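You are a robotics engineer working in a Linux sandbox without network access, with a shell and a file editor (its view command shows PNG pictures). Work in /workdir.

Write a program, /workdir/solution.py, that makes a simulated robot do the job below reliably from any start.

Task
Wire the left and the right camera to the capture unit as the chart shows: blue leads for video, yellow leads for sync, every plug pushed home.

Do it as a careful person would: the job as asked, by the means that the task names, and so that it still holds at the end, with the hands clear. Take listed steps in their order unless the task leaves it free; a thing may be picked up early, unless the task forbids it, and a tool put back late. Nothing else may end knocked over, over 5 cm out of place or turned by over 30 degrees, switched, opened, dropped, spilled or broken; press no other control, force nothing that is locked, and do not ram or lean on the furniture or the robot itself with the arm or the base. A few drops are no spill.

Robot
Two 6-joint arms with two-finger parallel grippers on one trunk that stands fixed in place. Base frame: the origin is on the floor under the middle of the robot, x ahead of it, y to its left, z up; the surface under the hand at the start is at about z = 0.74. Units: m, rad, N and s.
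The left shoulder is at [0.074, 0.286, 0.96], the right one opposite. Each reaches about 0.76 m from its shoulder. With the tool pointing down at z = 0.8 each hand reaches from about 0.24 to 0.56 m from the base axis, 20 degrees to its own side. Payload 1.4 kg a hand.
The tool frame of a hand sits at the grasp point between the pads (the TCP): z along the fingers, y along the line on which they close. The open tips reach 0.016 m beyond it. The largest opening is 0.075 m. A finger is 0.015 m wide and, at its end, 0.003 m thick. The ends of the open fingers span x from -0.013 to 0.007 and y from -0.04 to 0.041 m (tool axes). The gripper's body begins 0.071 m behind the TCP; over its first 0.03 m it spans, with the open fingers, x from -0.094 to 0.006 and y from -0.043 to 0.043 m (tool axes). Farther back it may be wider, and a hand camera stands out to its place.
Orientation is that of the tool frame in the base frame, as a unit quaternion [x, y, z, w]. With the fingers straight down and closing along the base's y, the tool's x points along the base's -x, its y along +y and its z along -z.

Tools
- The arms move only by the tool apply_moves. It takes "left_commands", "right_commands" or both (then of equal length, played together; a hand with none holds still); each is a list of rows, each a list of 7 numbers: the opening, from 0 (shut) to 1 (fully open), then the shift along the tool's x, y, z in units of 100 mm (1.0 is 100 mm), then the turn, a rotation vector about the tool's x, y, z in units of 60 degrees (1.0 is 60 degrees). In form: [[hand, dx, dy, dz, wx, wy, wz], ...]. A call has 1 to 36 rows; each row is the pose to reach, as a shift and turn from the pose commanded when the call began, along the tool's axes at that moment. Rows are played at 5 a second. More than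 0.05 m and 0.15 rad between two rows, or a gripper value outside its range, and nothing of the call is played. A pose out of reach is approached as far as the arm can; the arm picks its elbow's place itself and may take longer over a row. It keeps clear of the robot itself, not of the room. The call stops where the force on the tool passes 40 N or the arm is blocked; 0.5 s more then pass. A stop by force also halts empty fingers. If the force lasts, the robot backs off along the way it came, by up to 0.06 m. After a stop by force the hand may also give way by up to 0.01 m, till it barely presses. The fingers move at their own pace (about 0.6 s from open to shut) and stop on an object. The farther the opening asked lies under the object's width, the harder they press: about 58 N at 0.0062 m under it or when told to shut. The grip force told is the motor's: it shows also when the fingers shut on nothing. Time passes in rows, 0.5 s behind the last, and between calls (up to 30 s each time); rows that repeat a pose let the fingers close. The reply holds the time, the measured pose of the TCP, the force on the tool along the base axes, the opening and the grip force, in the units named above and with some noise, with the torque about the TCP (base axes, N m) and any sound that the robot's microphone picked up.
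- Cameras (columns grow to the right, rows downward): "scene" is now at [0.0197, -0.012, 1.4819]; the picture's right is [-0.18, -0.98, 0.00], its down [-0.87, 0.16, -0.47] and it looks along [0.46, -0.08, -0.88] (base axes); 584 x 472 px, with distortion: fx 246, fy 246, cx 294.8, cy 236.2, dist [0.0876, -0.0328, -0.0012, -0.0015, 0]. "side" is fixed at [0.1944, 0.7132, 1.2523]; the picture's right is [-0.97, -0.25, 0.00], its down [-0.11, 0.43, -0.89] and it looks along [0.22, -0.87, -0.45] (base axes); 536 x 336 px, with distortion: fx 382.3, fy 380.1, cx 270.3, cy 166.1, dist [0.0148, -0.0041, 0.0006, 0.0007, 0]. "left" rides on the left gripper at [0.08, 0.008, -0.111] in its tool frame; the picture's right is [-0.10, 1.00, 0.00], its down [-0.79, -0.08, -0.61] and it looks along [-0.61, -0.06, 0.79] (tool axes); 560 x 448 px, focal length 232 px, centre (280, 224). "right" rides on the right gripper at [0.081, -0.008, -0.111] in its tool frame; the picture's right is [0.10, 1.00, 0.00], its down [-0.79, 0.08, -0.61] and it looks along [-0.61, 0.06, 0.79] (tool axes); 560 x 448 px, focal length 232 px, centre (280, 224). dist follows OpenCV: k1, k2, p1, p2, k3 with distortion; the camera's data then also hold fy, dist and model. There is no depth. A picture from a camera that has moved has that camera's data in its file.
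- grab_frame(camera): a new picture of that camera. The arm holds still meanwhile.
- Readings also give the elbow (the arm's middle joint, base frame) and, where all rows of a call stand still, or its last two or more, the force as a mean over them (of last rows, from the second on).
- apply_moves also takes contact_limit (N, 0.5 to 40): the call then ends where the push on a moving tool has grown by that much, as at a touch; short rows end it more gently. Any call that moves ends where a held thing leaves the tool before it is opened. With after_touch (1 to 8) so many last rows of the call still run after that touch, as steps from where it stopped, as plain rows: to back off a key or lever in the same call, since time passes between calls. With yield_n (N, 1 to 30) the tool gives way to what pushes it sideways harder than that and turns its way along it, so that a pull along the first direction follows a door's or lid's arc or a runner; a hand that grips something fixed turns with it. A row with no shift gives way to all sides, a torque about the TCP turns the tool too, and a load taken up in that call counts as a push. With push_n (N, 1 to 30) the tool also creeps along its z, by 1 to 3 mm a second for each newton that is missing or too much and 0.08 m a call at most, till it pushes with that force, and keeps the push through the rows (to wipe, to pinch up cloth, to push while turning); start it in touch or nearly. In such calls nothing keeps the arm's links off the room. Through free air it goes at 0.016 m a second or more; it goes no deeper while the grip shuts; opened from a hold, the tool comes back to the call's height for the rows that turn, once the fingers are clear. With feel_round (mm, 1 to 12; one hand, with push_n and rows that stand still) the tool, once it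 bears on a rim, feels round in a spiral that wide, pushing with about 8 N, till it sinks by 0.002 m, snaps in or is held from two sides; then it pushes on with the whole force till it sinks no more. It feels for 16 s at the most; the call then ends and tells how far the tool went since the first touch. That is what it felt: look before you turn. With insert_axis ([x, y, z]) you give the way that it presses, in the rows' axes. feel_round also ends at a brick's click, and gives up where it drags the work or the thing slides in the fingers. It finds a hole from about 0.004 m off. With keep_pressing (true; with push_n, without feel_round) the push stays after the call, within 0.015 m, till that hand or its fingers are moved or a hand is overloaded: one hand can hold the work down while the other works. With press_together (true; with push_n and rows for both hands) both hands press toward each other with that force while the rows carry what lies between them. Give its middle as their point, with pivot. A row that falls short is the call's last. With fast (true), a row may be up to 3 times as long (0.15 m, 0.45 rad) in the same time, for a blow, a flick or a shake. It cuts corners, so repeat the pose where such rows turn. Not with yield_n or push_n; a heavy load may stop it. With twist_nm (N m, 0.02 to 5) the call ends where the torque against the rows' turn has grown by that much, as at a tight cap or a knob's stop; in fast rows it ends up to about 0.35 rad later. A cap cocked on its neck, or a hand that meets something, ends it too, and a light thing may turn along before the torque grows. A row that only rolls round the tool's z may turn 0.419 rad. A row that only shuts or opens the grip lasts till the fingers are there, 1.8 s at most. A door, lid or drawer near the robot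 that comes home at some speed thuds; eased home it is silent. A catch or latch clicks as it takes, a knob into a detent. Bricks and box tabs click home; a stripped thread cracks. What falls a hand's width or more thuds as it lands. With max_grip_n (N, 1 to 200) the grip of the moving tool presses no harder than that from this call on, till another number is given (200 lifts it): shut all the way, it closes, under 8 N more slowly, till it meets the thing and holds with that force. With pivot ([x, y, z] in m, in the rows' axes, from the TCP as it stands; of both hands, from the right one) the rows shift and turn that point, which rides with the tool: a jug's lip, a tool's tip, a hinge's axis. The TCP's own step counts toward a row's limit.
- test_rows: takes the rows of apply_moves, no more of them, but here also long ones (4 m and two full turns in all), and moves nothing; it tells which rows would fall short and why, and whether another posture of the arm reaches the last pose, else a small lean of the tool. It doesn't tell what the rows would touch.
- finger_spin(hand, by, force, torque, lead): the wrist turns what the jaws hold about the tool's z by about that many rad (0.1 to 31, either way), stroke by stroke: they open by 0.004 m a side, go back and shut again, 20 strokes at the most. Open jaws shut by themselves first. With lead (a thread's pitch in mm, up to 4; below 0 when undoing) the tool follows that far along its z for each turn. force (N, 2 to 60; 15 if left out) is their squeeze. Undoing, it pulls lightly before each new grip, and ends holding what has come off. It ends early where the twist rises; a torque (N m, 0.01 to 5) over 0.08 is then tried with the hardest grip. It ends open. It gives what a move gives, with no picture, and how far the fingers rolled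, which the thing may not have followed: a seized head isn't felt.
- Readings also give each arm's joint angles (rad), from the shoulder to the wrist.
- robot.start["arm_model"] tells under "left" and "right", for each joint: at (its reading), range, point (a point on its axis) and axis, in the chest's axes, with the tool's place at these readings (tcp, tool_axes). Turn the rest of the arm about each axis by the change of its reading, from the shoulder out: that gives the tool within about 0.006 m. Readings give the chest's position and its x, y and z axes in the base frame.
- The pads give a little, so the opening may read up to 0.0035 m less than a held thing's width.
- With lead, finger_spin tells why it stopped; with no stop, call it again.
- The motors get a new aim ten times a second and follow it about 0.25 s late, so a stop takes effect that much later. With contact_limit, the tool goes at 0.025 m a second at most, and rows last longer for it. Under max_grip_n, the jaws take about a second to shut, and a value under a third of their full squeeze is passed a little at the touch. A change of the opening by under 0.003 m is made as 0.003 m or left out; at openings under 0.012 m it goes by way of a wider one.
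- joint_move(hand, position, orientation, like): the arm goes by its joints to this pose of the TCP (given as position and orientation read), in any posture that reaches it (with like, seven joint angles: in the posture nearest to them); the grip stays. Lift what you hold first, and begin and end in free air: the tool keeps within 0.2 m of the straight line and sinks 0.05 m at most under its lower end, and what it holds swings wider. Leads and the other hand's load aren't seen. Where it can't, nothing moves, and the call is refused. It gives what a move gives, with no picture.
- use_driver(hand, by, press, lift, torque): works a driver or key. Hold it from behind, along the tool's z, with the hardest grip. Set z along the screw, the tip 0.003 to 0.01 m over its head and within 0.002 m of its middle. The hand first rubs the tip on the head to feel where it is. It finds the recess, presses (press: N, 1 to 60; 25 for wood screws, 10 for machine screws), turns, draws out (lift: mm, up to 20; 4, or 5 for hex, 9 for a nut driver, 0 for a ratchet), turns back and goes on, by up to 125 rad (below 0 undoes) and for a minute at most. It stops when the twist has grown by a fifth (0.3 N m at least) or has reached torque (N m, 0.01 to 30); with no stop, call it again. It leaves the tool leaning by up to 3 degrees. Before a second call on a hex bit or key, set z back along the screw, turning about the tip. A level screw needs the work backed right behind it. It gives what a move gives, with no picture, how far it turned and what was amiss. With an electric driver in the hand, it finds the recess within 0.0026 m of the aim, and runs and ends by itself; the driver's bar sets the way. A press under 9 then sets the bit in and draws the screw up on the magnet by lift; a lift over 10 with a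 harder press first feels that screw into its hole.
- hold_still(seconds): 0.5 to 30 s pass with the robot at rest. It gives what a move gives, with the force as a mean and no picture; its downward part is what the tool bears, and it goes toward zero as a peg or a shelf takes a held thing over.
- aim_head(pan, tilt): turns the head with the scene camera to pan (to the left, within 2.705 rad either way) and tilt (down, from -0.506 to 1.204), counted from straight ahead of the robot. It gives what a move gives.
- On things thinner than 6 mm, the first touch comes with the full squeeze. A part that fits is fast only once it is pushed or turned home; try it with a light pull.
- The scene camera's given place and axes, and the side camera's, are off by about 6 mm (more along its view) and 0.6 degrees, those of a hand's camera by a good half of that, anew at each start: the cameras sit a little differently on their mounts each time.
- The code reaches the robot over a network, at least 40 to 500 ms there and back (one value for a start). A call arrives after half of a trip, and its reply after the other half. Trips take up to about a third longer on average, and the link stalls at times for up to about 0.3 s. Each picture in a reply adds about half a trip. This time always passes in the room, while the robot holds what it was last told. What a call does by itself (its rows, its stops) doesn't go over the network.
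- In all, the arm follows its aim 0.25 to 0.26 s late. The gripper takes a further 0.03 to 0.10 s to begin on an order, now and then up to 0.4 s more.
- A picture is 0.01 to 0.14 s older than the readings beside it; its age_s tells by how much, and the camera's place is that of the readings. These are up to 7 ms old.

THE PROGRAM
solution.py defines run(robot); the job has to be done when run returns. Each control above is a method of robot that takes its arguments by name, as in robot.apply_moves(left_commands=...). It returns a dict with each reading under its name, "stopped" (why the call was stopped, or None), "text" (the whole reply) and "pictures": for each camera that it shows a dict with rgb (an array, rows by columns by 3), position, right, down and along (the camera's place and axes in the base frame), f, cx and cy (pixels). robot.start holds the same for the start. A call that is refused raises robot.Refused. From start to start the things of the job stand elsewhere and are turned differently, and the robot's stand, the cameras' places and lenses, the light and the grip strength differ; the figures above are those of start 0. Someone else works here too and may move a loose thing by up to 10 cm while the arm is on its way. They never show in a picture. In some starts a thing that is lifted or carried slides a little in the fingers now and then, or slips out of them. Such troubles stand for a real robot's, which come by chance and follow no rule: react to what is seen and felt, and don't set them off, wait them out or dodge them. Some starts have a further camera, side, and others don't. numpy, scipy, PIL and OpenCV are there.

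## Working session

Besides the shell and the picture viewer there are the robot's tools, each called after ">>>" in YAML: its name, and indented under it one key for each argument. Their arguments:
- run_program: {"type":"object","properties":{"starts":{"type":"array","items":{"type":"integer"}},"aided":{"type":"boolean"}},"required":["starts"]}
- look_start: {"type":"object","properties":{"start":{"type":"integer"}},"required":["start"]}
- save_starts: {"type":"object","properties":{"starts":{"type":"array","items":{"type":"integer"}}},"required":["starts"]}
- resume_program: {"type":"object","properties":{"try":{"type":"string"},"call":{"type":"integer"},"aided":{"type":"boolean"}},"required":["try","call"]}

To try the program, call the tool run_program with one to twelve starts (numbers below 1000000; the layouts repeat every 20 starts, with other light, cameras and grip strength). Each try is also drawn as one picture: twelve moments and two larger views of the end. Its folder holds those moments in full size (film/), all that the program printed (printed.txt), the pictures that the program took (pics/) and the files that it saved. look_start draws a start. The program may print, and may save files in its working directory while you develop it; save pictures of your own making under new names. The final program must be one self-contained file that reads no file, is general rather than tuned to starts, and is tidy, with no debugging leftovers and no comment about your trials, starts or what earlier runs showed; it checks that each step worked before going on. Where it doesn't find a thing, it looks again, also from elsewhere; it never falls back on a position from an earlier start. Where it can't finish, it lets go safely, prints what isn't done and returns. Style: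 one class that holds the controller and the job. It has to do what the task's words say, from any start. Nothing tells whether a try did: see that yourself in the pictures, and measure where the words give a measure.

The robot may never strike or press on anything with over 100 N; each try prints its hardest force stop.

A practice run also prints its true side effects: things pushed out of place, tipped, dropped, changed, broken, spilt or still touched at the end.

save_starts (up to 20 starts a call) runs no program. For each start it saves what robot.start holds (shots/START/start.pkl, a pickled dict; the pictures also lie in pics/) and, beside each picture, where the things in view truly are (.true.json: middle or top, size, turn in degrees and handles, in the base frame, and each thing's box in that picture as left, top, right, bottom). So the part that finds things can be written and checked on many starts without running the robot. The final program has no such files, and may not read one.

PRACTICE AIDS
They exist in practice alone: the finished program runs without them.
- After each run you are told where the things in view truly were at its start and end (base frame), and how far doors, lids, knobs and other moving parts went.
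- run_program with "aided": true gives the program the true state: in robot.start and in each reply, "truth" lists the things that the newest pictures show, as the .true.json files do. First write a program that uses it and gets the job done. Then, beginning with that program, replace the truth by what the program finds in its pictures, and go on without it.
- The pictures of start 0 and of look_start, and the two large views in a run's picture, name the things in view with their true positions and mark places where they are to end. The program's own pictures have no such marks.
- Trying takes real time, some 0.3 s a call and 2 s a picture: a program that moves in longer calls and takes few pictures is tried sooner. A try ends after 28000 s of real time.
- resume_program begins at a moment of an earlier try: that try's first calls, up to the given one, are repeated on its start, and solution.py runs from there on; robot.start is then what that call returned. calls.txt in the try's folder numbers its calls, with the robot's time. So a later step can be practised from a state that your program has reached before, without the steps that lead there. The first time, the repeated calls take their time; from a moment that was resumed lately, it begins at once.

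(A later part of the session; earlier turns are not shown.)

View /workdir/view/last2002.png

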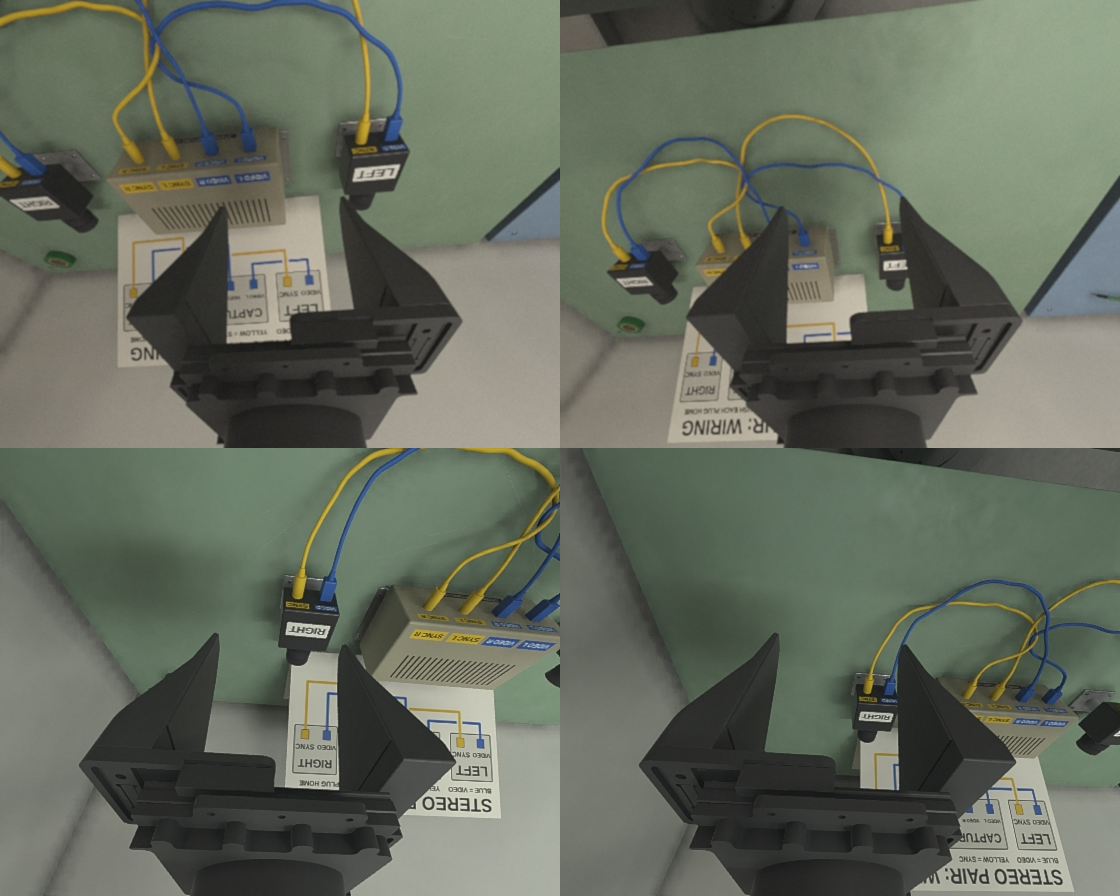

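View /workdir/runs/035_start2003/film.png

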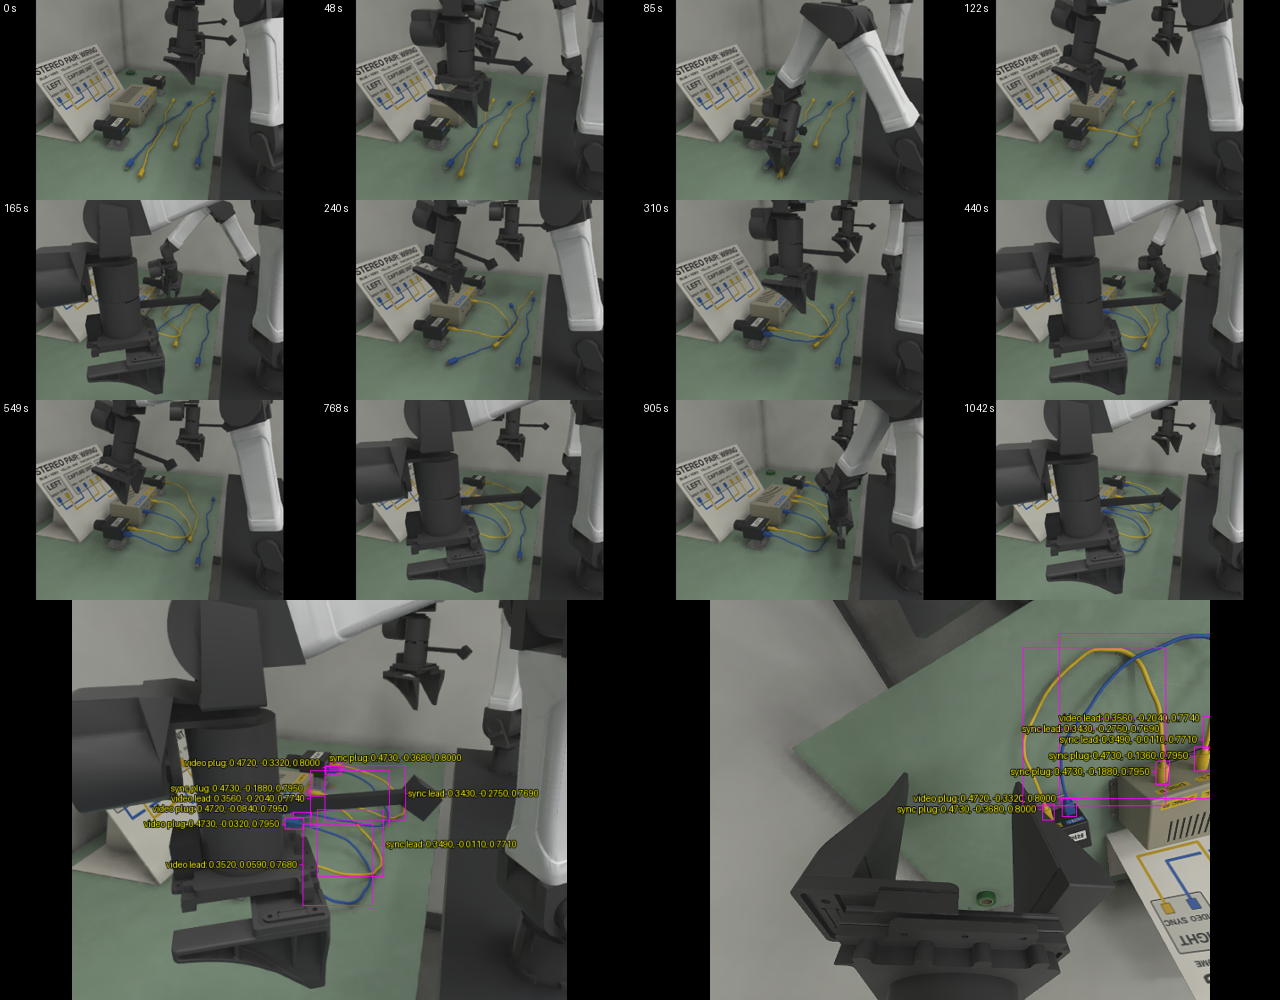

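>>> run_program:
  starts: [2010,2011,2012,2013,2014,2015,2016,2017,2018,2019]

```text
start 2010: the program ran to its end; ended at 782 s after 346 calls; force stops 0; side effects: none; picture: runs/036_start2010/film.png
truly, at the start (base frame, m): video lead middle [0.398, 0.004, 0.743]; video plug middle [0.423, 0.251, 0.747], turned -6.0 degrees; video plug middle [0.373, -0.243, 0.747], turned 174.0 degrees; sync lead middle [0.333, 0.076, 0.743]; sync plug middle [0.356, 0.336, 0.747], turned -5.0 degrees; sync plug middle [0.309, -0.184, 0.747], turned 175.0 degrees; video lead middle [0.486, -0.047, 0.743]; video plug middle [0.51, 0.201, 0.747], turned -6.0 degrees; video plug middle [0.46, -0.294, 0.747], turned 174.0 degrees; sync lead middle [0.466, 0.05, 0.743]; sync plug middle [0.518, 0.306, 0.747], turned -11.0 degrees; sync plug middle [0.414, -0.205, 0.747], turned 169.0 degrees
truly, at the end (base frame, m): video lead middle [0.399, 0.262, 0.768]; video plug middle [0.523, 0.348, 0.8], turned -90.0 degrees; video plug middle [0.523, 0.168, 0.795], turned -90.0 degrees; sync lead middle [0.4, 0.191, 0.77]; sync plug middle [0.523, 0.312, 0.8], turned -90.0 degrees; sync plug middle [0.523, 0.064, 0.795], turned -90.0 degrees; video lead middle [0.41, -0.007, 0.767]; video plug middle [0.523, 0.116, 0.795], turned -90.0 degrees; video plug middle [0.522, -0.132, 0.8], turned -90.0 degrees; sync lead middle [0.395, -0.076, 0.767]; sync plug middle [0.523, 0.012, 0.795], turned -90.0 degrees; sync plug middle [0.523, -0.168, 0.8], turned -90.0 degrees

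start 2011: the program ran to its end; ended at 1140 s after 515 calls; force stops 0; side effects: none; picture: runs/036_start2011/film.png
truly, at the start (base frame, m): video lead middle [0.233, -0.178, 0.743]; video plug middle [0.223, 0.07, 0.747], turned 2.0 degrees; video plug middle [0.244, -0.426, 0.747], turned -178.0 degrees; sync lead middle [0.393, -0.031, 0.743]; sync plug middle [0.418, 0.228, 0.747], turned 1.0 degrees; sync plug middle [0.369, -0.292, 0.747], turned 175.0 degrees; video lead middle [0.426, -0.183, 0.743]; video plug middle [0.477, 0.059, 0.747], turned -8.0 degrees; video plug middle [0.362, -0.421, 0.747], turned 169.0 degrees; sync lead middle [0.391, -0.036, 0.745]; sync plug middle [0.357, 0.222, 0.747], turned 3.0 degrees; sync plug middle [0.438, -0.293, 0.748], turned -171.0 degrees
truly, at the end (base frame, m): video lead middle [0.35, 0.066, 0.769]; video plug middle [0.473, 0.148, 0.8], turned -90.0 degrees; video plug middle [0.473, -0.032, 0.795], turned -90.0 degrees; sync lead middle [0.358, -0.024, 0.766]; sync plug middle [0.473, 0.112, 0.8], turned -90.0 degrees; sync plug middle [0.472, -0.136, 0.794], turned -90.0 degrees; video lead middle [0.363, -0.217, 0.765]; video plug middle [0.472, -0.084, 0.795], turned -90.0 degrees; video plug middle [0.472, -0.332, 0.801], turned -90.0 degrees; sync lead middle [0.345, -0.298, 0.77]; sync plug middle [0.473, -0.188, 0.795], turned 90.0 degrees; sync plug middle [0.473, -0.368, 0.8], turned 90.0 degrees
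Setback: the fingers did not close on the plug as they should
Setback: the fingers did not close on the plug as they should
Setback: the fingers do not land beside the plug

start 2012: the program ran to its end; ended at 972 s after 386 calls; force stops 0; side effects: none; picture: runs/036_start2012/film.png
truly, at the start (base frame, m): video lead middle [0.242, -0.055, 0.743]; video plug middle [0.246, 0.193, 0.747], turned -1.0 degrees; video plug middle [0.239, -0.304, 0.747], turned 179.0 degrees; sync lead middle [0.341, 0.084, 0.743]; sync plug middle [0.328, 0.345, 0.747], turned 4.0 degrees; sync plug middle [0.336, -0.176, 0.747], turned 177.0 degrees; video lead middle [0.464, 0.067, 0.743]; video plug middle [0.488, 0.314, 0.747], turned -6.0 degrees; video plug middle [0.439, -0.18, 0.747], turned 174.0 degrees; sync lead middle [0.395, -0.053, 0.743]; sync plug middle [0.429, 0.206, 0.747], turned -8.0 degrees; sync plug middle [0.359, -0.311, 0.747], turned 173.0 degrees
truly, at the end (base frame, m): video lead middle [0.349, 0.165, 0.769]; video plug middle [0.473, 0.248, 0.8], turned -90.0 degrees; video plug middle [0.473, 0.068, 0.795], turned -90.0 degrees; sync lead middle [0.351, 0.092, 0.768]; sync plug middle [0.473, 0.212, 0.8], turned -90.0 degrees; sync plug middle [0.473, -0.036, 0.795], turned -90.0 degrees; video lead middle [0.359, -0.106, 0.766]; video plug middle [0.472, 0.016, 0.795], turned -90.0 degrees; video plug middle [0.472, -0.232, 0.8], turned -90.0 degrees; sync lead middle [0.348, -0.173, 0.766]; sync plug middle [0.473, -0.088, 0.795], turned -90.0 degrees; sync plug middle [0.473, -0.268, 0.8], turned -90.0 degrees
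Setback: the plug has slipped from the fingers

start 2013: the program ran to its end; ended at 738 s after 329 calls; force stops 0; side effects: none; picture: runs/036_start2013/film.png
truly, at the start (base frame, m): video lead middle [0.238, -0.053, 0.743]; video plug middle [0.259, 0.194, 0.747], turned -5.0 degrees; video plug middle [0.216, -0.301, 0.747], turned 175.0 degrees; sync lead middle [0.307, 0.009, 0.743]; sync plug middle [0.297, 0.27, 0.747], turned 2.0 degrees; sync plug middle [0.317, -0.251, 0.747], turned -178.0 degrees; video lead middle [0.408, -0.089, 0.743]; video plug middle [0.36, 0.154, 0.747], turned 11.0 degrees; video plug middle [0.456, -0.333, 0.747], turned -169.0 degrees; sync lead middle [0.407, 0.068, 0.743]; sync plug middle [0.352, 0.324, 0.747], turned 12.0 degrees; sync plug middle [0.46, -0.187, 0.747], turned -168.0 degrees
truly, at the end (base frame, m): video lead middle [0.35, 0.216, 0.768]; video plug middle [0.473, 0.298, 0.8], turned -90.0 degrees; video plug middle [0.473, 0.118, 0.795], turned -90.0 degrees; sync lead middle [0.344, -0.121, 0.768]; sync plug middle [0.473, -0.038, 0.795], turned -90.0 degrees; sync plug middle [0.473, -0.218, 0.8], turned -90.0 degrees; video lead middle [0.359, -0.056, 0.768]; video plug middle [0.473, 0.066, 0.795], turned -90.0 degrees; video plug middle [0.472, -0.182, 0.8], turned -90.0 degrees; sync lead middle [0.353, 0.134, 0.766]; sync plug middle [0.473, 0.262, 0.8], turned -90.0 degrees; sync plug middle [0.473, 0.014, 0.795], turned -90.0 degrees

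start 2014: the program ran to its end; ended at 640 s after 288 calls; force stops 0; side effects: none; picture: runs/036_start2014/film.png
truly, at the start (base frame, m): video lead middle [0.304, 0.058, 0.743]; video plug middle [0.283, 0.306, 0.747], turned 5.0 degrees; video plug middle [0.325, -0.189, 0.747], turned -175.0 degrees; sync lead middle [0.458, 0.082, 0.745]; sync plug middle [0.441, 0.336, 0.747], turned -9.0 degrees; sync plug middle [0.464, -0.173, 0.747], turned 168.0 degrees; video lead middle [0.439, 0.088, 0.743]; video plug middle [0.489, 0.332, 0.747], turned -11.0 degrees; video plug middle [0.39, -0.155, 0.747], turned 169.0 degrees; sync lead middle [0.511, -0.11, 0.743]; sync plug middle [0.475, 0.148, 0.747], turned 8.0 degrees; sync plug middle [0.547, -0.369, 0.747], turned -172.0 degrees
truly, at the end (base frame, m): video lead middle [0.407, -0.106, 0.769]; video plug middle [0.522, 0.016, 0.795], turned -90.0 degrees; video plug middle [0.522, -0.232, 0.8], turned -90.0 degrees; sync lead middle [0.404, 0.082, 0.765]; sync plug middle [0.523, 0.212, 0.8], turned -90.0 degrees; sync plug middle [0.523, -0.036, 0.795], turned -90.0 degrees; video lead middle [0.401, 0.161, 0.768]; video plug middle [0.522, 0.248, 0.8], turned -90.0 degrees; video plug middle [0.523, 0.068, 0.795], turned -90.0 degrees; sync lead middle [0.409, -0.144, 0.766]; sync plug middle [0.523, -0.088, 0.795], turned -90.0 degrees; sync plug middle [0.523, -0.268, 0.8], turned -90.0 degrees

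start 2015: the program ran to its end; ended at 782 s after 348 calls; force stops 0; side effects: none; picture: runs/036_start2015/film.png
truly, at the start (base frame, m): video lead middle [0.344, 0.015, 0.744]; video plug middle [0.38, 0.261, 0.747], turned -4.0 degrees; video plug middle [0.301, -0.23, 0.747], turned 173.0 degrees; sync lead middle [0.329, -0.005, 0.743]; sync plug middle [0.323, 0.255, 0.747], turned -2.0 degrees; sync plug middle [0.334, -0.265, 0.747], turned 178.0 degrees; video lead middle [0.43, -0.228, 0.743]; video plug middle [0.486, 0.014, 0.747], turned -13.0 degrees; video plug middle [0.372, -0.47, 0.747], turned 167.0 degrees; sync lead middle [0.442, -0.004, 0.743]; sync plug middle [0.484, 0.25, 0.747], turned -7.0 degrees; sync plug middle [0.334, -0.233, 0.755], turned 139.0 degrees
truly, at the end (base frame, m): video lead middle [0.4, 0.065, 0.769]; video plug middle [0.523, 0.148, 0.8], turned -90.0 degrees; video plug middle [0.522, -0.032, 0.795], turned -90.0 degrees; sync lead middle [0.393, -0.275, 0.768]; sync plug middle [0.523, -0.188, 0.795], turned -90.0 degrees; sync plug middle [0.523, -0.368, 0.8], turned -90.0 degrees; video lead middle [0.41, -0.207, 0.767]; video plug middle [0.522, -0.084, 0.795], turned -89.0 degrees; video plug middle [0.522, -0.332, 0.8], turned -90.0 degrees; sync lead middle [0.402, -0.012, 0.767]; sync plug middle [0.523, 0.112, 0.8], turned -90.0 degrees; sync plug middle [0.523, -0.136, 0.795], turned -90.0 degrees

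start 2016: the program ran to its end; ended at 3578 s after 1473 calls; force stops 2, the hardest at 40 N; side effects: sw lead0 a on the floor; sw lead0 b on the floor; picture: runs/036_start2016/film.png
truly, at the start (base frame, m): video lead middle [0.292, -0.057, 0.743]; video plug middle [0.312, 0.191, 0.747], turned -5.0 degrees; video plug middle [0.271, -0.304, 0.747], turned 175.0 degrees; sync lead middle [0.383, -0.158, 0.743]; sync plug middle [0.375, 0.103, 0.747], turned 2.0 degrees; sync plug middle [0.391, -0.419, 0.747], turned -178.0 degrees; video lead middle [0.403, 0.031, 0.743]; video plug middle [0.405, 0.28, 0.747], turned -1.0 degrees; video plug middle [0.409, -0.217, 0.747], turned -176.0 degrees; sync lead middle [0.472, 0.073, 0.743]; sync plug middle [0.479, 0.334, 0.747], turned -2.0 degrees; sync plug middle [0.463, -0.188, 0.747], turned 178.0 degrees
truly, at the end (base frame, m): video lead middle [0.227, 0.305, 0.003]; video plug middle [0.065, 0.38, 0.007], turned 32.0 degrees; video plug middle [0.293, 0.457, 0.007], turned 20.0 degrees; sync lead middle [0.404, 0.029, 0.767]; sync plug middle [0.523, 0.162, 0.8], turned -90.0 degrees; sync plug middle [0.523, -0.086, 0.795], turned -90.0 degrees; video lead middle [0.4, -0.127, 0.758]; video plug middle [0.429, 0.102, 0.747], turned -26.0 degrees; video plug middle [0.522, -0.282, 0.8], turned -90.0 degrees; sync lead middle [0.406, -0.194, 0.77]; sync plug middle [0.523, -0.138, 0.795], turned -91.0 degrees; sync plug middle [0.523, -0.318, 0.8], turned -90.0 degrees
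Setback: the plug has slid in the fingers
Setback: the plug has slid in the fingers
Setback: the plug has slid in the fingers
Setback: the plug has slid in the fingers
Setback: the plug has slid in the fingers
Setback: the plug has slid in the fingers
Setback: the plug has slid in the fingers
Setback: the plug has slid in the fingers
Setback: the plug has slid in the fingers
Setback: the plug has slid in the fingers
Setback: the plug has slid in the fingers
Setback: the plug has slid in the fingers
Setback: the plug has slid in the fingers
Setback: the plug has slid in the fingers
Setback: the plug has slid in the fingers
Setback: the plug has slid in the fingers
Setback: the plug has slid in the fingers
Setback: the plug has slid in the fingers
Setback: the plug has slid in the fingers
Setback: the plug has slid in the fingers
Setback: the plug has slid in the fingers
Setback: the plug has slid in the fingers
Setback: the fingers did not close on the plug as they should
Setback: the fingers did not close on the plug as they should
Not done: the left video socket of the camera is not wired as the chart shows
Not done: the left video socket of the unit is not wired as the chart shows
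Not done: the right video socket of the unit is not wired as the chart shows

start 2017: the program ran to its end; ended at 799 s after 300 calls; force stops 0; side effects: none; picture: runs/036_start2017/film.png
truly, at the start (base frame, m): video lead middle [0.266, -0.094, 0.743]; video plug middle [0.261, 0.154, 0.747], turned 1.0 degrees; video plug middle [0.271, -0.343, 0.747], turned -179.0 degrees; sync lead middle [0.451, -0.07, 0.743]; sync plug middle [0.389, 0.183, 0.747], turned 13.0 degrees; sync plug middle [0.506, -0.325, 0.747], turned -173.0 degrees; video lead middle [0.484, -0.129, 0.745]; video plug middle [0.525, 0.114, 0.747], turned 1.0 degrees; video plug middle [0.4, -0.361, 0.747], turned 158.0 degrees; sync lead middle [0.465, -0.036, 0.744]; sync plug middle [0.447, 0.215, 0.747], turned 23.0 degrees; sync plug middle [0.461, -0.288, 0.747], turned -166.0 degrees
truly, at the end (base frame, m): video lead middle [0.4, 0.066, 0.769]; video plug middle [0.523, 0.148, 0.8], turned -90.0 degrees; video plug middle [0.523, -0.032, 0.795], turned -90.0 degrees; sync lead middle [0.396, -0.25, 0.772]; sync plug middle [0.523, -0.188, 0.795], turned -90.0 degrees; sync plug middle [0.523, -0.368, 0.8], turned 90.0 degrees; video lead middle [0.409, -0.215, 0.771]; video plug middle [0.522, -0.084, 0.795], turned -90.0 degrees; video plug middle [0.522, -0.332, 0.8], turned -90.0 degrees; sync lead middle [0.402, -0.013, 0.766]; sync plug middle [0.523, 0.112, 0.8], turned -90.0 degrees; sync plug middle [0.523, -0.136, 0.795], turned -90.0 degrees

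start 2018: the program ran to its end; ended at 696 s after 302 calls; force stops 0; side effects: none; picture: runs/036_start2018/film.png
truly, at the start (base frame, m): video lead middle [0.357, 0.044, 0.744]; video plug middle [0.344, 0.288, 0.747], turned 14.0 degrees; video plug middle [0.295, -0.19, 0.748], turned 154.0 degrees; sync lead middle [0.301, 0.021, 0.743]; sync plug middle [0.267, 0.278, 0.747], turned 1.0 degrees; sync plug middle [0.353, -0.234, 0.747], turned -171.0 degrees; video lead middle [0.479, 0.086, 0.743]; video plug middle [0.461, 0.334, 0.747], turned 4.0 degrees; video plug middle [0.495, -0.162, 0.747], turned -176.0 degrees; sync lead middle [0.421, 0.041, 0.743]; sync plug middle [0.422, 0.302, 0.747], turned 0.0 degrees; sync plug middle [0.419, -0.22, 0.747], turned 180.0 degrees
truly, at the end (base frame, m): video lead middle [0.408, -0.103, 0.768]; video plug middle [0.523, 0.016, 0.795], turned -90.0 degrees; video plug middle [0.522, -0.232, 0.8], turned -90.0 degrees; sync lead middle [0.411, -0.148, 0.772]; sync plug middle [0.523, -0.088, 0.795], turned -91.0 degrees; sync plug middle [0.523, -0.268, 0.8], turned -90.0 degrees; video lead middle [0.401, 0.161, 0.768]; video plug middle [0.523, 0.248, 0.8], turned -90.0 degrees; video plug middle [0.523, 0.068, 0.795], turned -90.0 degrees; sync lead middle [0.401, 0.088, 0.767]; sync plug middle [0.523, 0.212, 0.8], turned -90.0 degrees; sync plug middle [0.523, -0.036, 0.795], turned -90.0 degrees

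start 2019: the program ran to its end; ended at 1067 s after 462 calls; force stops 0; side effects: none; picture: runs/036_start2019/film.png
truly, at the start (base frame, m): video lead middle [0.231, 0.068, 0.743]; video plug middle [0.249, 0.316, 0.747], turned -4.0 degrees; video plug middle [0.213, -0.18, 0.747], turned 176.0 degrees; sync lead middle [0.416, 0.203, 0.743]; sync plug middle [0.391, 0.462, 0.747], turned 1.0 degrees; sync plug middle [0.49, -0.045, 0.747], turned -155.0 degrees; video lead middle [0.401, -0.033, 0.743]; video plug middle [0.431, 0.213, 0.747], turned -14.0 degrees; video plug middle [0.386, -0.28, 0.747], turned 177.0 degrees; sync lead middle [0.377, 0.122, 0.743]; sync plug middle [0.345, 0.381, 0.747], turned 7.0 degrees; sync plug middle [0.414, -0.136, 0.747], turned -168.0 degrees
truly, at the end (base frame, m): video lead middle [0.384, 0.195, 0.783]; video plug middle [0.473, 0.348, 0.8], turned -89.0 degrees; video plug middle [0.472, 0.167, 0.795], turned -89.0 degrees; sync lead middle [0.353, 0.181, 0.765]; sync plug middle [0.473, 0.312, 0.8], turned -90.0 degrees; sync plug middle [0.473, 0.064, 0.795], turned -90.0 degrees; video lead middle [0.362, -0.024, 0.768]; video plug middle [0.473, 0.116, 0.795], turned -90.0 degrees; video plug middle [0.472, -0.133, 0.8], turned -88.0 degrees; sync lead middle [0.365, -0.034, 0.769]; sync plug middle [0.473, 0.012, 0.795], turned -91.0 degrees; sync plug middle [0.473, -0.168, 0.8], turned -91.0 degrees
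Setback: a video plug lay on its side
Setback: the fingers did not close on the cable
Setback: the plug does not go into the right sync socket of the unit
```

View /workdir/runs/036_start2016/film.png

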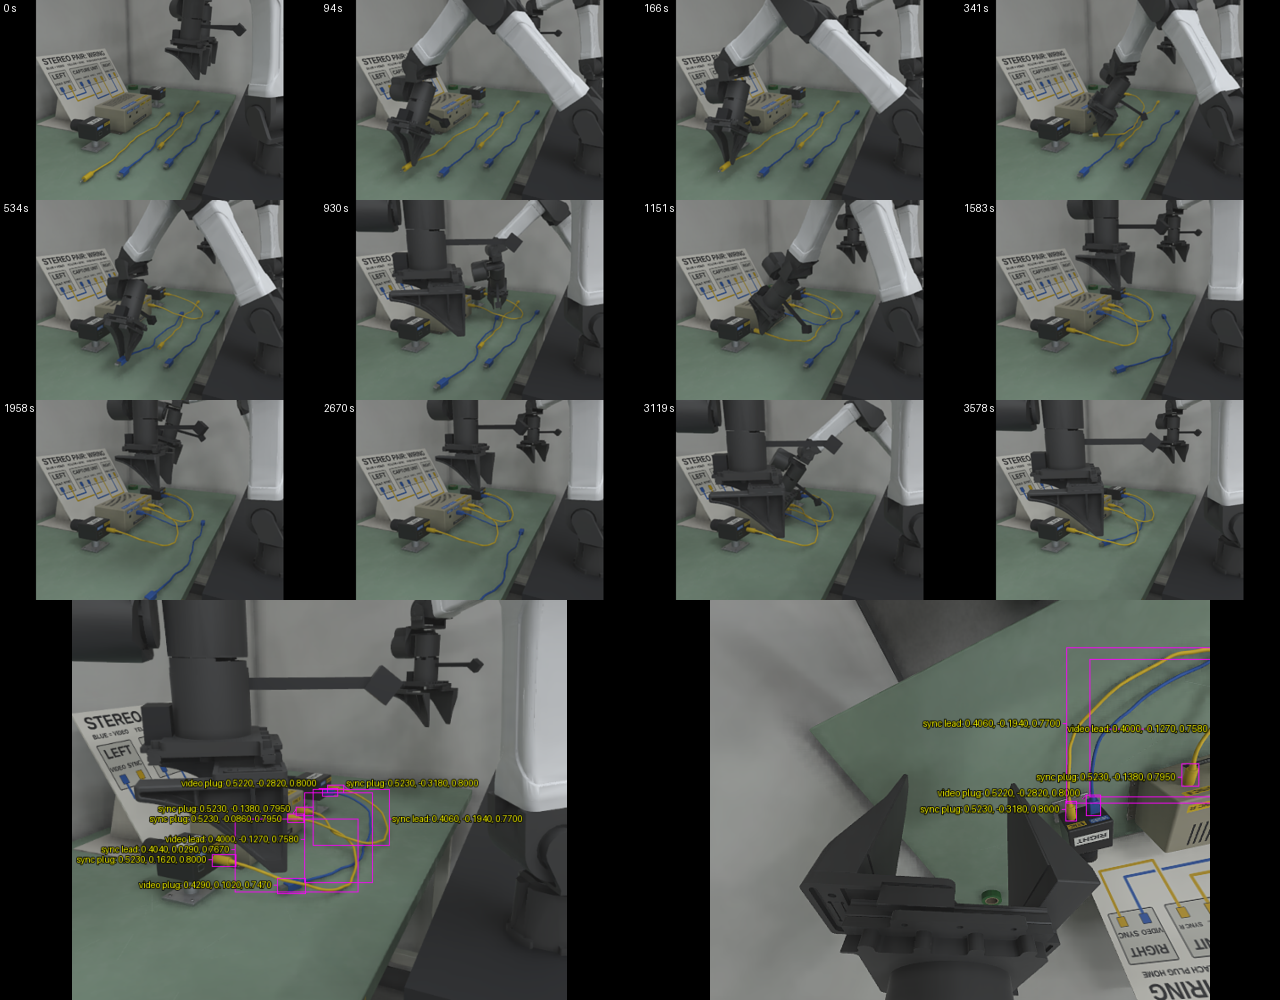

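```bash
cd /workdir && ls runs/036_start2016/pics/*.png | wc -l; ls runs/036_start2016/pics | head -20; cat dev/hooks.py dev/x_job.py; ls dev; sed -n 40,270p src/p6_motion.py
```

```text
412
000_left.json
000_left.png
000_right.json
000_right.png
000_scene.json
000_scene.png
000_side.json
000_side.png
008_left.json
008_left.png
010_left.json
010_left.png
013_left.json
013_left.png
017_right.json
017_right.png
019_right.json
019_right.png
022_right.json
022_right.png


import pickle, time
np.set_printoptions(precision=4, suppress=True, linewidth=200)


class Logged:
    def __init__(s, robot):
        s.r, s.start, s.Refused, s.log = robot, robot.start, robot.Refused, []

    def __getattr__(s, name):
        def call(**kw):
            try:
                reply = getattr(s.r, name)(**kw)
            except s.r.Refused as e:
                s.log.append((name, kw, {'refused': str(e)}))
                raise
            keep = dict(reply)
            if keep.get('pictures'):
                keep['pictures'] = {k: {**p, 'rgb': cv2.imencode('.png', np.asarray(p['rgb']))[1]} for k, p in keep['pictures'].items()}
            s.log.append((name, kw, keep))
            return reply
        return call

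    def save(s):
        pickle.dump((dict(s.start), s.log), open('log.pkl', 'wb'))


def draw_survey(w, tints, name):
    im = np.ascontiguousarray(np.clip(np.dstack([tints[VIDEO] * 255, tints[SYNC] * 220 + tints[VIDEO] * 110, tints[SYNC] * 255]) * 0.7, 0, 255).astype(np.uint8))
    mp = lambda p: tuple(((p[:2] - MAP_CORNER) / MAP_STEP).round().astype(int)[::-1].tolist())
    for b in RIG_BOXES:
        cv2.polylines(im, [cv2.convexHull(np.array([mp(p) for p in carry(w.rig, box_corners(b))]))], True, (255, 255, 255), 1)
    for i, L in enumerate(w.leads):
        col = [(0, 0, 255), (0, 255, 0), (255, 0, 255), (255, 255, 255)][i]
        cv2.polylines(im, [np.array([mp(p) for p in L.path])], False, col, 1)
        for e in L.ends:
            P = e.pose
            cv2.arrowedLine(im, mp(P[:3, 3] - P[:3, 0] * .028), mp(P[:3, 3] + P[:3, 0] * .013), col if e.doubt is not None else (128, 128, 128), 1, tipLength=.3)
    cv2.imwrite(name, im[::-1, ::-1][20:265, 40:580])


_table_map = table_map
def table_map(views, height):
    out = _table_map(views, height)
    if len(views) > 1:
        Dev.tints, Dev.views = out, views
    return out


class Dev(Wiring):
    n = 0

    def trace(self, *a):
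        print(len(self.robot.log), *[(x * 1000).round(1) if isinstance(x, np.ndarray) else round(x, 4) if isinstance(x, float) else x for x in a], file=self.out, flush=True)

    def look(self, arm):
        v = Wiring.look(self, arm); v.call = len(self.robot.log) - 1
        return v

    def survey(self, shift):
        Wiring.survey(self, shift)
        self.states.append(dict(call=len(self.robot.log), rig=self.rig, seated=set(self.depths), depths=dict(self.depths), leads=self.leads, tried=[Record(**{**vars(g), 'arm': Record(hand=g.arm.hand), 'lead': None}) for g in self.tried], arms=copy.deepcopy(self.arms),
                                views=[(v.call, v.pose, np.packbits(v.hidden > 0)) for v in Dev.views]))
        draw_survey(self, Dev.tints, 'map%02d.png' % self.n)
        self.trace('SURVEY', self.n, ' | '.join('%d c%.0f by%.0f %s' % (L.kind, L.cost - sum(e.doubt for e in L.ends if e.socket), L.lead_by, ''.join('S' if e.socket else 'H' if e.doubt is None else 'p' for e in L.ends)) for L in self.leads), np.array(list(self.depths.values())))
        self.n += 1


import copy


def run(robot):
    robot = Logged(robot)
    w = Dev(robot); w.out = open('trace.txt', 'w'); w.states = []
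    try:
        w.work()
    finally:
        robot.save(); w.out.close(); pickle.dump(w.states, open('states.pkl', 'wb'))
        print('seated', len(w.depths), 'surveys', w.n)
E.pkl
E2.pkl
a1.py
a2.py
a3.py
a4.py
a5.py
a6.py
a7.py
a8.py
ba.py
ba2.py
base.py
base2.py
cache0.pkl
cache1.pkl
cache10.pkl
cache11.pkl
cache12.pkl
cache13.pkl
cache14.pkl
cache15.pkl
cache16.pkl
cache17.pkl
cache18.pkl
cache19.pkl
cache2.pkl
cache3.pkl
cache4.pkl
cache5.pkl
cache6.pkl
cache7.pkl
cache8.pkl
cache9.pkl
cases
dumpfits.py
dumprig.py
fc.py
final_candidate_a.py
final_candidate_b.py
fitcases
fits.py
hc.py
hooks.py
hov.py
layouts.pkl
leftout.py
lib.py
lib024.py
logs.py
maps.py
mkcases.py
mont.py
old
pics.py
plugviews.pkl
rigcases
rp.py
scores.py
show.py
src_backup_0410
src_backup_0740
src_backup_0820
st.py
stats.py
stops.py
sub.py
t1.py
t10.py
t11.py
t12.py
t13.py
t14.py
t15.py
t16.py
t17.py
t18.py
t19.py
t2.py
t20.py
t21.py
t22.py
t23.py
t24.py
t25.py
t26.py
t27.py
t28.py
t29.py
t3.py
t30.py
t31.py
t32.py
t33.py
t34.py
t35.py
t4.py
t40.py
t41.py
t42.py
t43.py
t44.py
t45.py
t46.py
t5.py
t6.py
t7.py
t8.py
t9.py
tr.py
v1.py
v2.py
v3.py
v4.py
vis0.py
x_body.py
x_job.py
x_lever.py
x_pick.py
x_push.py
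x_resume.py
x_rock.py
x_roll.py
x_survey.py
x_tol.py

    def note(self, reply):
        for hand, arm in self.arms.items():
            read = frame(reply[hand + "_position"], quaternion_axes(reply[hand + "_orientation"]))
            note_joints(arm, np.array(reply[hand + "_joint angles"])[MOVING_JOINTS], read)
            arm.width, arm.force = reply[hand + "_grip_width"], np.array(reply[hand + "_contact_force"])
        self.snapped |= "snap" in str(reply.get("heard"))
        return reply

    def anchor(self, arm):
        """Make the commanded pose known: it becomes the pose that the motors have."""
        aim = np.clip(arm.q, arm.limits[:, 0] + 0.01, arm.limits[:, 1] - 0.01)
        pose = forward(arm, aim)[0]
        turn = rotation_vector(pose[:3, :3] @ rotation(Y * np.pi))
        angle = np.linalg.norm(turn)
        (x, y, z), w = turn * np.sinc(angle / 2 / np.pi) / 2, np.cos(angle / 2)
        arm.aim = aim
        with suppress(self.robot.Refused):
            self.note(self.robot.joint_move(hand=arm.hand, position=pose[:3, 3].tolist(), orientation=[-z, w, x, -y],
                                            like=np.insert(aim, 2, 0.0).tolist()))

    def play(self, arm, aims, pace=0.04):
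        """Send the motors' aim through these joint angles; tells whether it got to the end."""
        path = [arm.aim]
        for aim in aims:
            aim = np.clip(aim, arm.limits[:, 0] + 0.002, arm.limits[:, 1] - 0.002)
            speeds = np.array([forward(arm, q)[1] @ (aim - path[-1]) for q in np.linspace(path[-1], aim, 5)])
            rows = max(np.linalg.norm(speeds[:, :3], axis=1).max() / pace,
                       np.linalg.norm(speeds[:, 3:], axis=1).max() / 0.135)
            path += list(np.linspace(path[-1], aim, int(rows) + 2)[1:])
        path = path[1:]
        while path:
            back = inverse(forward(arm, arm.aim)[0])
            steps = [untwist(back @ forward(arm, q)[0]) for q in path[:36]]
            count = next((i for i, step in enumerate(steps) if np.linalg.norm(step[3:]) > 1.6), len(steps))
            rows = [[arm.opening, *(step / ROW_UNITS).tolist()] for step in steps[:count]]
            reply = self.note(self.robot.apply_moves(**{arm.hand + "_commands": rows}))
            if reply["stopped"] or "out of reach" in reply["text"] or np.abs(arm.q - path[count - 1]).max() > 0.25:
                self.stop = str(reply["stopped"] or "a pose is out of reach").split(";")[0]
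                for each in self.arms.values():     # a stop resets the commands of both arms
                    self.anchor(each)
                return False
            arm.aim, path = path[count - 1], path[count:]
        return True

    def aim_for(self, arm, q, way):
        """The aim that draws the links to q when they come there this way."""
        return q + np.where(way > 0, arm.trail[1] + BACKLASH, arm.trail[0] - BACKLASH)

    def joints_for(self, arm, pose, near=None):
        q = solve_joints(arm, pose, near)
        if joint_margin(arm, q) < 0:
            raise Setback(f"a pose is out of the {arm.hand} arm's reach")
        return q

    def follow(self, arm, path, pace=0.04, rest=3):
        """Draw the links through these joint angles; tells the way that each was last drawn."""
        aims, last, way = [arm.aim], arm.q - arm.slack, np.zeros(6)
        for q in path:
            moves = np.abs(q - last) > 0.0007
            way = np.where(moves, q - last, way)
            aims.append(np.where(moves, self.aim_for(arm, q, way), aims[-1]))
            last = np.where(moves, q, last)
        if self.play(arm, aims[1:] + aims[-1:] * rest, pace):
            return way
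        if np.abs(arm.q - path[-1]).max() > 0.06:
            raise Setback(f"the {arm.hand} arm's move fell short: {self.stop}")
        return np.zeros(6)

    def line(self, arm, pose, step=0.02):
        """Joint angles along the straight way from here to this pose."""
        start, path = true_tool(arm), [arm.q - arm.slack]
        gap = pose_gap(start, pose)
        count = max(np.linalg.norm(gap[:3]) / step, np.linalg.norm(gap[3:]) / 0.2)
        for part in np.linspace(0, 1, int(count) + 2)[1:]:
            between = frame(start[:3, 3] + part * gap[:3], rotation(part * gap[3:]) @ start[:3, :3])
            path.append(self.joints_for(arm, between, path[-1]))
        return path[1:]

    def glide(self, arm, pose):
        self.follow(arm, self.line(arm, pose), 0.025)

    def creep(self, arm, pose, step, learn=False):
        """One slow, even stroke: the sticky joints land better so than after small corrections."""
        before = arm.q
        way = self.follow(arm, self.line(arm, pose, step), 0.012)
        for row, sign in enumerate((-1, 1) if learn else ()):
            trail = sign * np.clip(sign * (arm.aim - arm.q), 0.1 * STICTION, STICTION + 0.015)
            drawn = (sign * way > 0) & (sign * (arm.q - before) > 0.008)
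            arm.trail[row] += 0.5 * drawn * (trail - arm.trail[row])

    def travel(self, arm, pose):
        """Go to a pose by way of a height that is clear of everything."""
        def raised(q):
            for height in TRAVEL_HEIGHT - np.array([0, 0.02, 0.04]):
                tool = shifted(true_tool(arm, q), X * max(0.0, -trunk_room(arm, q)))
                high = solve_joints(arm, shifted(tool, Z * max(0.0, height - tool[2, 3])), q)
                if joint_margin(arm, high) >= 0:
                    return high
            return q
        arm.trim = np.eye(4)
        goal = self.joints_for(arm, pose)
        up, over = raised(arm.q), raised(goal)
        self.follow(arm, [up, up, *map(raised, np.linspace(up, over, 4)[1:-1]), over, over, goal])

    def press(self, arm, goal, point, force):
        """Push for a moment toward a pose; each joint is aimed as far beyond it as its share of the force needs."""
        jacobian, tool = true_jacobian(arm), true_tool(arm)
        q = self.joints_for(arm, goal, arm.q)
        aim = self.aim_for(arm, q, np.linalg.solve(jacobian, np.r_[force, 0, 0, 0]))
        torques = jacobian.T @ np.r_[force, np.cross(point - tool[:3, 3], force)]
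        self.play(arm, [aim + torques / STIFFNESS] * 3 + [aim] * 2, 0.045)

    def set_opening(self, arm, width):
        arm.opening = float(np.clip(width / FULL_OPENING, 0, 1))
        if not self.play(arm, [arm.aim] * 3):
            self.play(arm, [arm.aim] * 3)

    def inner_first(self):
        return sorted(self.arms.values(), key=lambda arm: SIDE[arm.hand] * true_tool(arm)[1, 3])

    def park(self, arm):
        arm.opening = 1.0
        self.view_pose(arm, (0.27, 0.44, 0.97), 0, 30)

    # ------------------------------------------------------------ looking

    def look(self, arm):
        picture = self.robot.grab_frame(camera=arm.hand)["pictures"][arm.hand]
        view = new_view(picture, arm.gains)
        view.pose, view.hidden = true_camera(arm), grown(gripper_mask(view, arm.mount, arm.width), 4)
        view.colours = lead_colours(view)
        return view

    def measure_mount(self, arm, picture):
        """Refine how the camera sits on the hand by the outline of the open fingers, and balance its colours."""
        view = new_view(picture)
        fit = fit_outline(view, edges_outline(view, finger_edges(arm.width)), inverse(nominal_mount(arm.hand)),
                          spread(0.003, 0.35), [10, 8, 5, 3, 2, 2])
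        if fit.share > 0.5:
            arm.mount = inverse(fit.pose)
        view.pose, view.hidden = true_camera(arm), grown(gripper_mask(view, arm.mount, arm.width), 8)
        arm.gains = colour_gains(view)

    def search_rig(self, view):
        """Where the rig seems to stand in this picture, found without knowing it beforehand."""
        for roll, pitch in ((0, 0), (1, 0), (-1, 0), (0, 1), (0, -1), (1, 1), (1, -1), (-1, 1), (-1, -1)):
            fits = [(fit_rig(view, guess, spread(0.01, 4), [6, 5, 3, 2, 2]), guess)
                    for guess in rig_guesses(view, np.radians([5.0 * roll, 5.0 * pitch, 0]), 4)]
            fit, guess = max(fits, key=lambda pair: pair[0].hits)
            if fit.hits > 150 and fit.share > 0.65:
                return view.pose @ fit.pose @ inverse(view.pose) @ guess
        return None

    def sight_rig(self, arm, view, start=np.zeros(6)):
        """Correct the arm's model, and the picture's pose, by the rig as the picture shows it."""
        covariance = camera_covariance(arm)
        blur = view.f * np.sqrt(np.trace(covariance[:3, :3]) / 0.2 ** 2 + np.trace(covariance[3:, 3:]))
        fit = fit_rig(view, self.rig, 2 * covariance, [int(np.clip(2 * blur, 3, 6)), 3, 2, 2], start)
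        if fit.share < 0.9:
            fit = max([fit] + [fit_rig(view, self.rig, 2 * covariance + spread(0.002, 1), [4, 3, 2, 2], start + nudge)
                               for nudge in NUDGES], key=lambda fit: fit.hits)
        if fit.hits < 25 or fit.share < 0.45:
            return False
        view.pose = view.pose @ inverse(fit.pose)
        calibrate(arm, view.pose, fit.information)
        return True

    def view_pose(self, arm, place, lean, yaw=0.0):
        """Go to a pose that is given for the left arm, and mirrored for the right."""
        self.travel(arm, hand_pose(np.multiply(place, [1, SIDE[arm.hand], 1]), np.radians(yaw) * SIDE[arm.hand],
                                   np.radians(lean)))

    def view_from(self, arm, place, lean, yaw=0.0):
        self.view_pose(arm, place, lean, yaw)
        return self.look(arm)

    def find_rig(self, arm):
        """Find the rig with this arm's camera and calibrate the arm on it."""
        for place, lean in (((0.42, 0.20, 0.98), 15), ((0.40, 0.16, 0.94), 30), ((0.36, 0.26, 1.02), 20)):
            view = self.view_from(arm, place, lean)
            seen = self.search_rig(view)
            if seen is not None:
                if self.rig is None:
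                    self.rig = level_pose([*seen[:2, 3], TABLE], heading(seen))
                if self.sight_rig(arm, view, untwist(inverse(view.pose) @ seen @ inverse(self.rig) @ view.pose)):
                    return
        raise Setback(f"the {arm.hand} camera does not find the capture unit")

    def get_ready(self):
        """Calibrate both arms."""
        for arm in self.arms.values():
            self.anchor(arm)
        for arm in self.inner_first():
            self.view_pose(arm, (0.30, 0.30, 0.99), 0)
        for arm in self.arms.values():
            self.find_rig(arm)
            self.sight_rig(arm, self.view_from(arm, (0.42, 0.20, 0.86), 35, -15))
            self.sight_rig(arm, self.view_from(arm, (0.36, 0.25, 0.88), 25, 45))
            self.view_pose(arm, (0.30, 0.30, 0.99), 0)

    def socket_pose(self, socket):
        return self.rig @ frame(socket_place(*socket))

    def plug_depth(self, views, socket):
        """How far the plug in a socket is from home, or None if there is none."""
        kind, mouth = socket[2], self.socket_pose(socket)
        if colour_evidence(views, kind)(carry(mouth, patch(-0.025, -0.013, 0, 0.004))).mean() < 0.6:
            return None
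        fits = [fit_plug(view, kind, [mouth @ frame(-X * out)], [0.002, 0.0005, 0.0005], [1, 1, 1], [3, 2, 2])
                for view in views for out in (0, 0.005, 0.010)]
        return -(inverse(mouth) @ max(fits, key=lambda fit: fit.hits).pose)[0, 3]

    def survey(self, shift):
        """Look the table over from four places, and find the leads and what is in the sockets."""
        views = []
        for arm in self.inner_first():
            arm.opening = 1.0
            for place, lean in (((0.42, 0.20, 0.98), 15), ((0.30, 0.24, 0.99), 0)):
                views.append(self.view_from(arm, place + shift, lean))
                self.sight_rig(arm, views[-1])
        self.depths = {socket: depth for socket in SOCKETS if (depth := self.plug_depth(views, socket)) is not None}
        for view in views:
            for box in RIG_BOXES:
                mask = np.zeros_like(view.hidden)
                fill_hull(mask, pixels(view, carry(self.rig, box_corners(box))))
                view.hidden |= grown(mask, 2)
        self.leads = []
        for kind, tint in table_map(views, 0.005).items():
            seated = {socket: self.socket_pose(socket) for socket in self.depths if socket[2] == kind}
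            self.leads += find_leads(views, tint, kind, seated)
```

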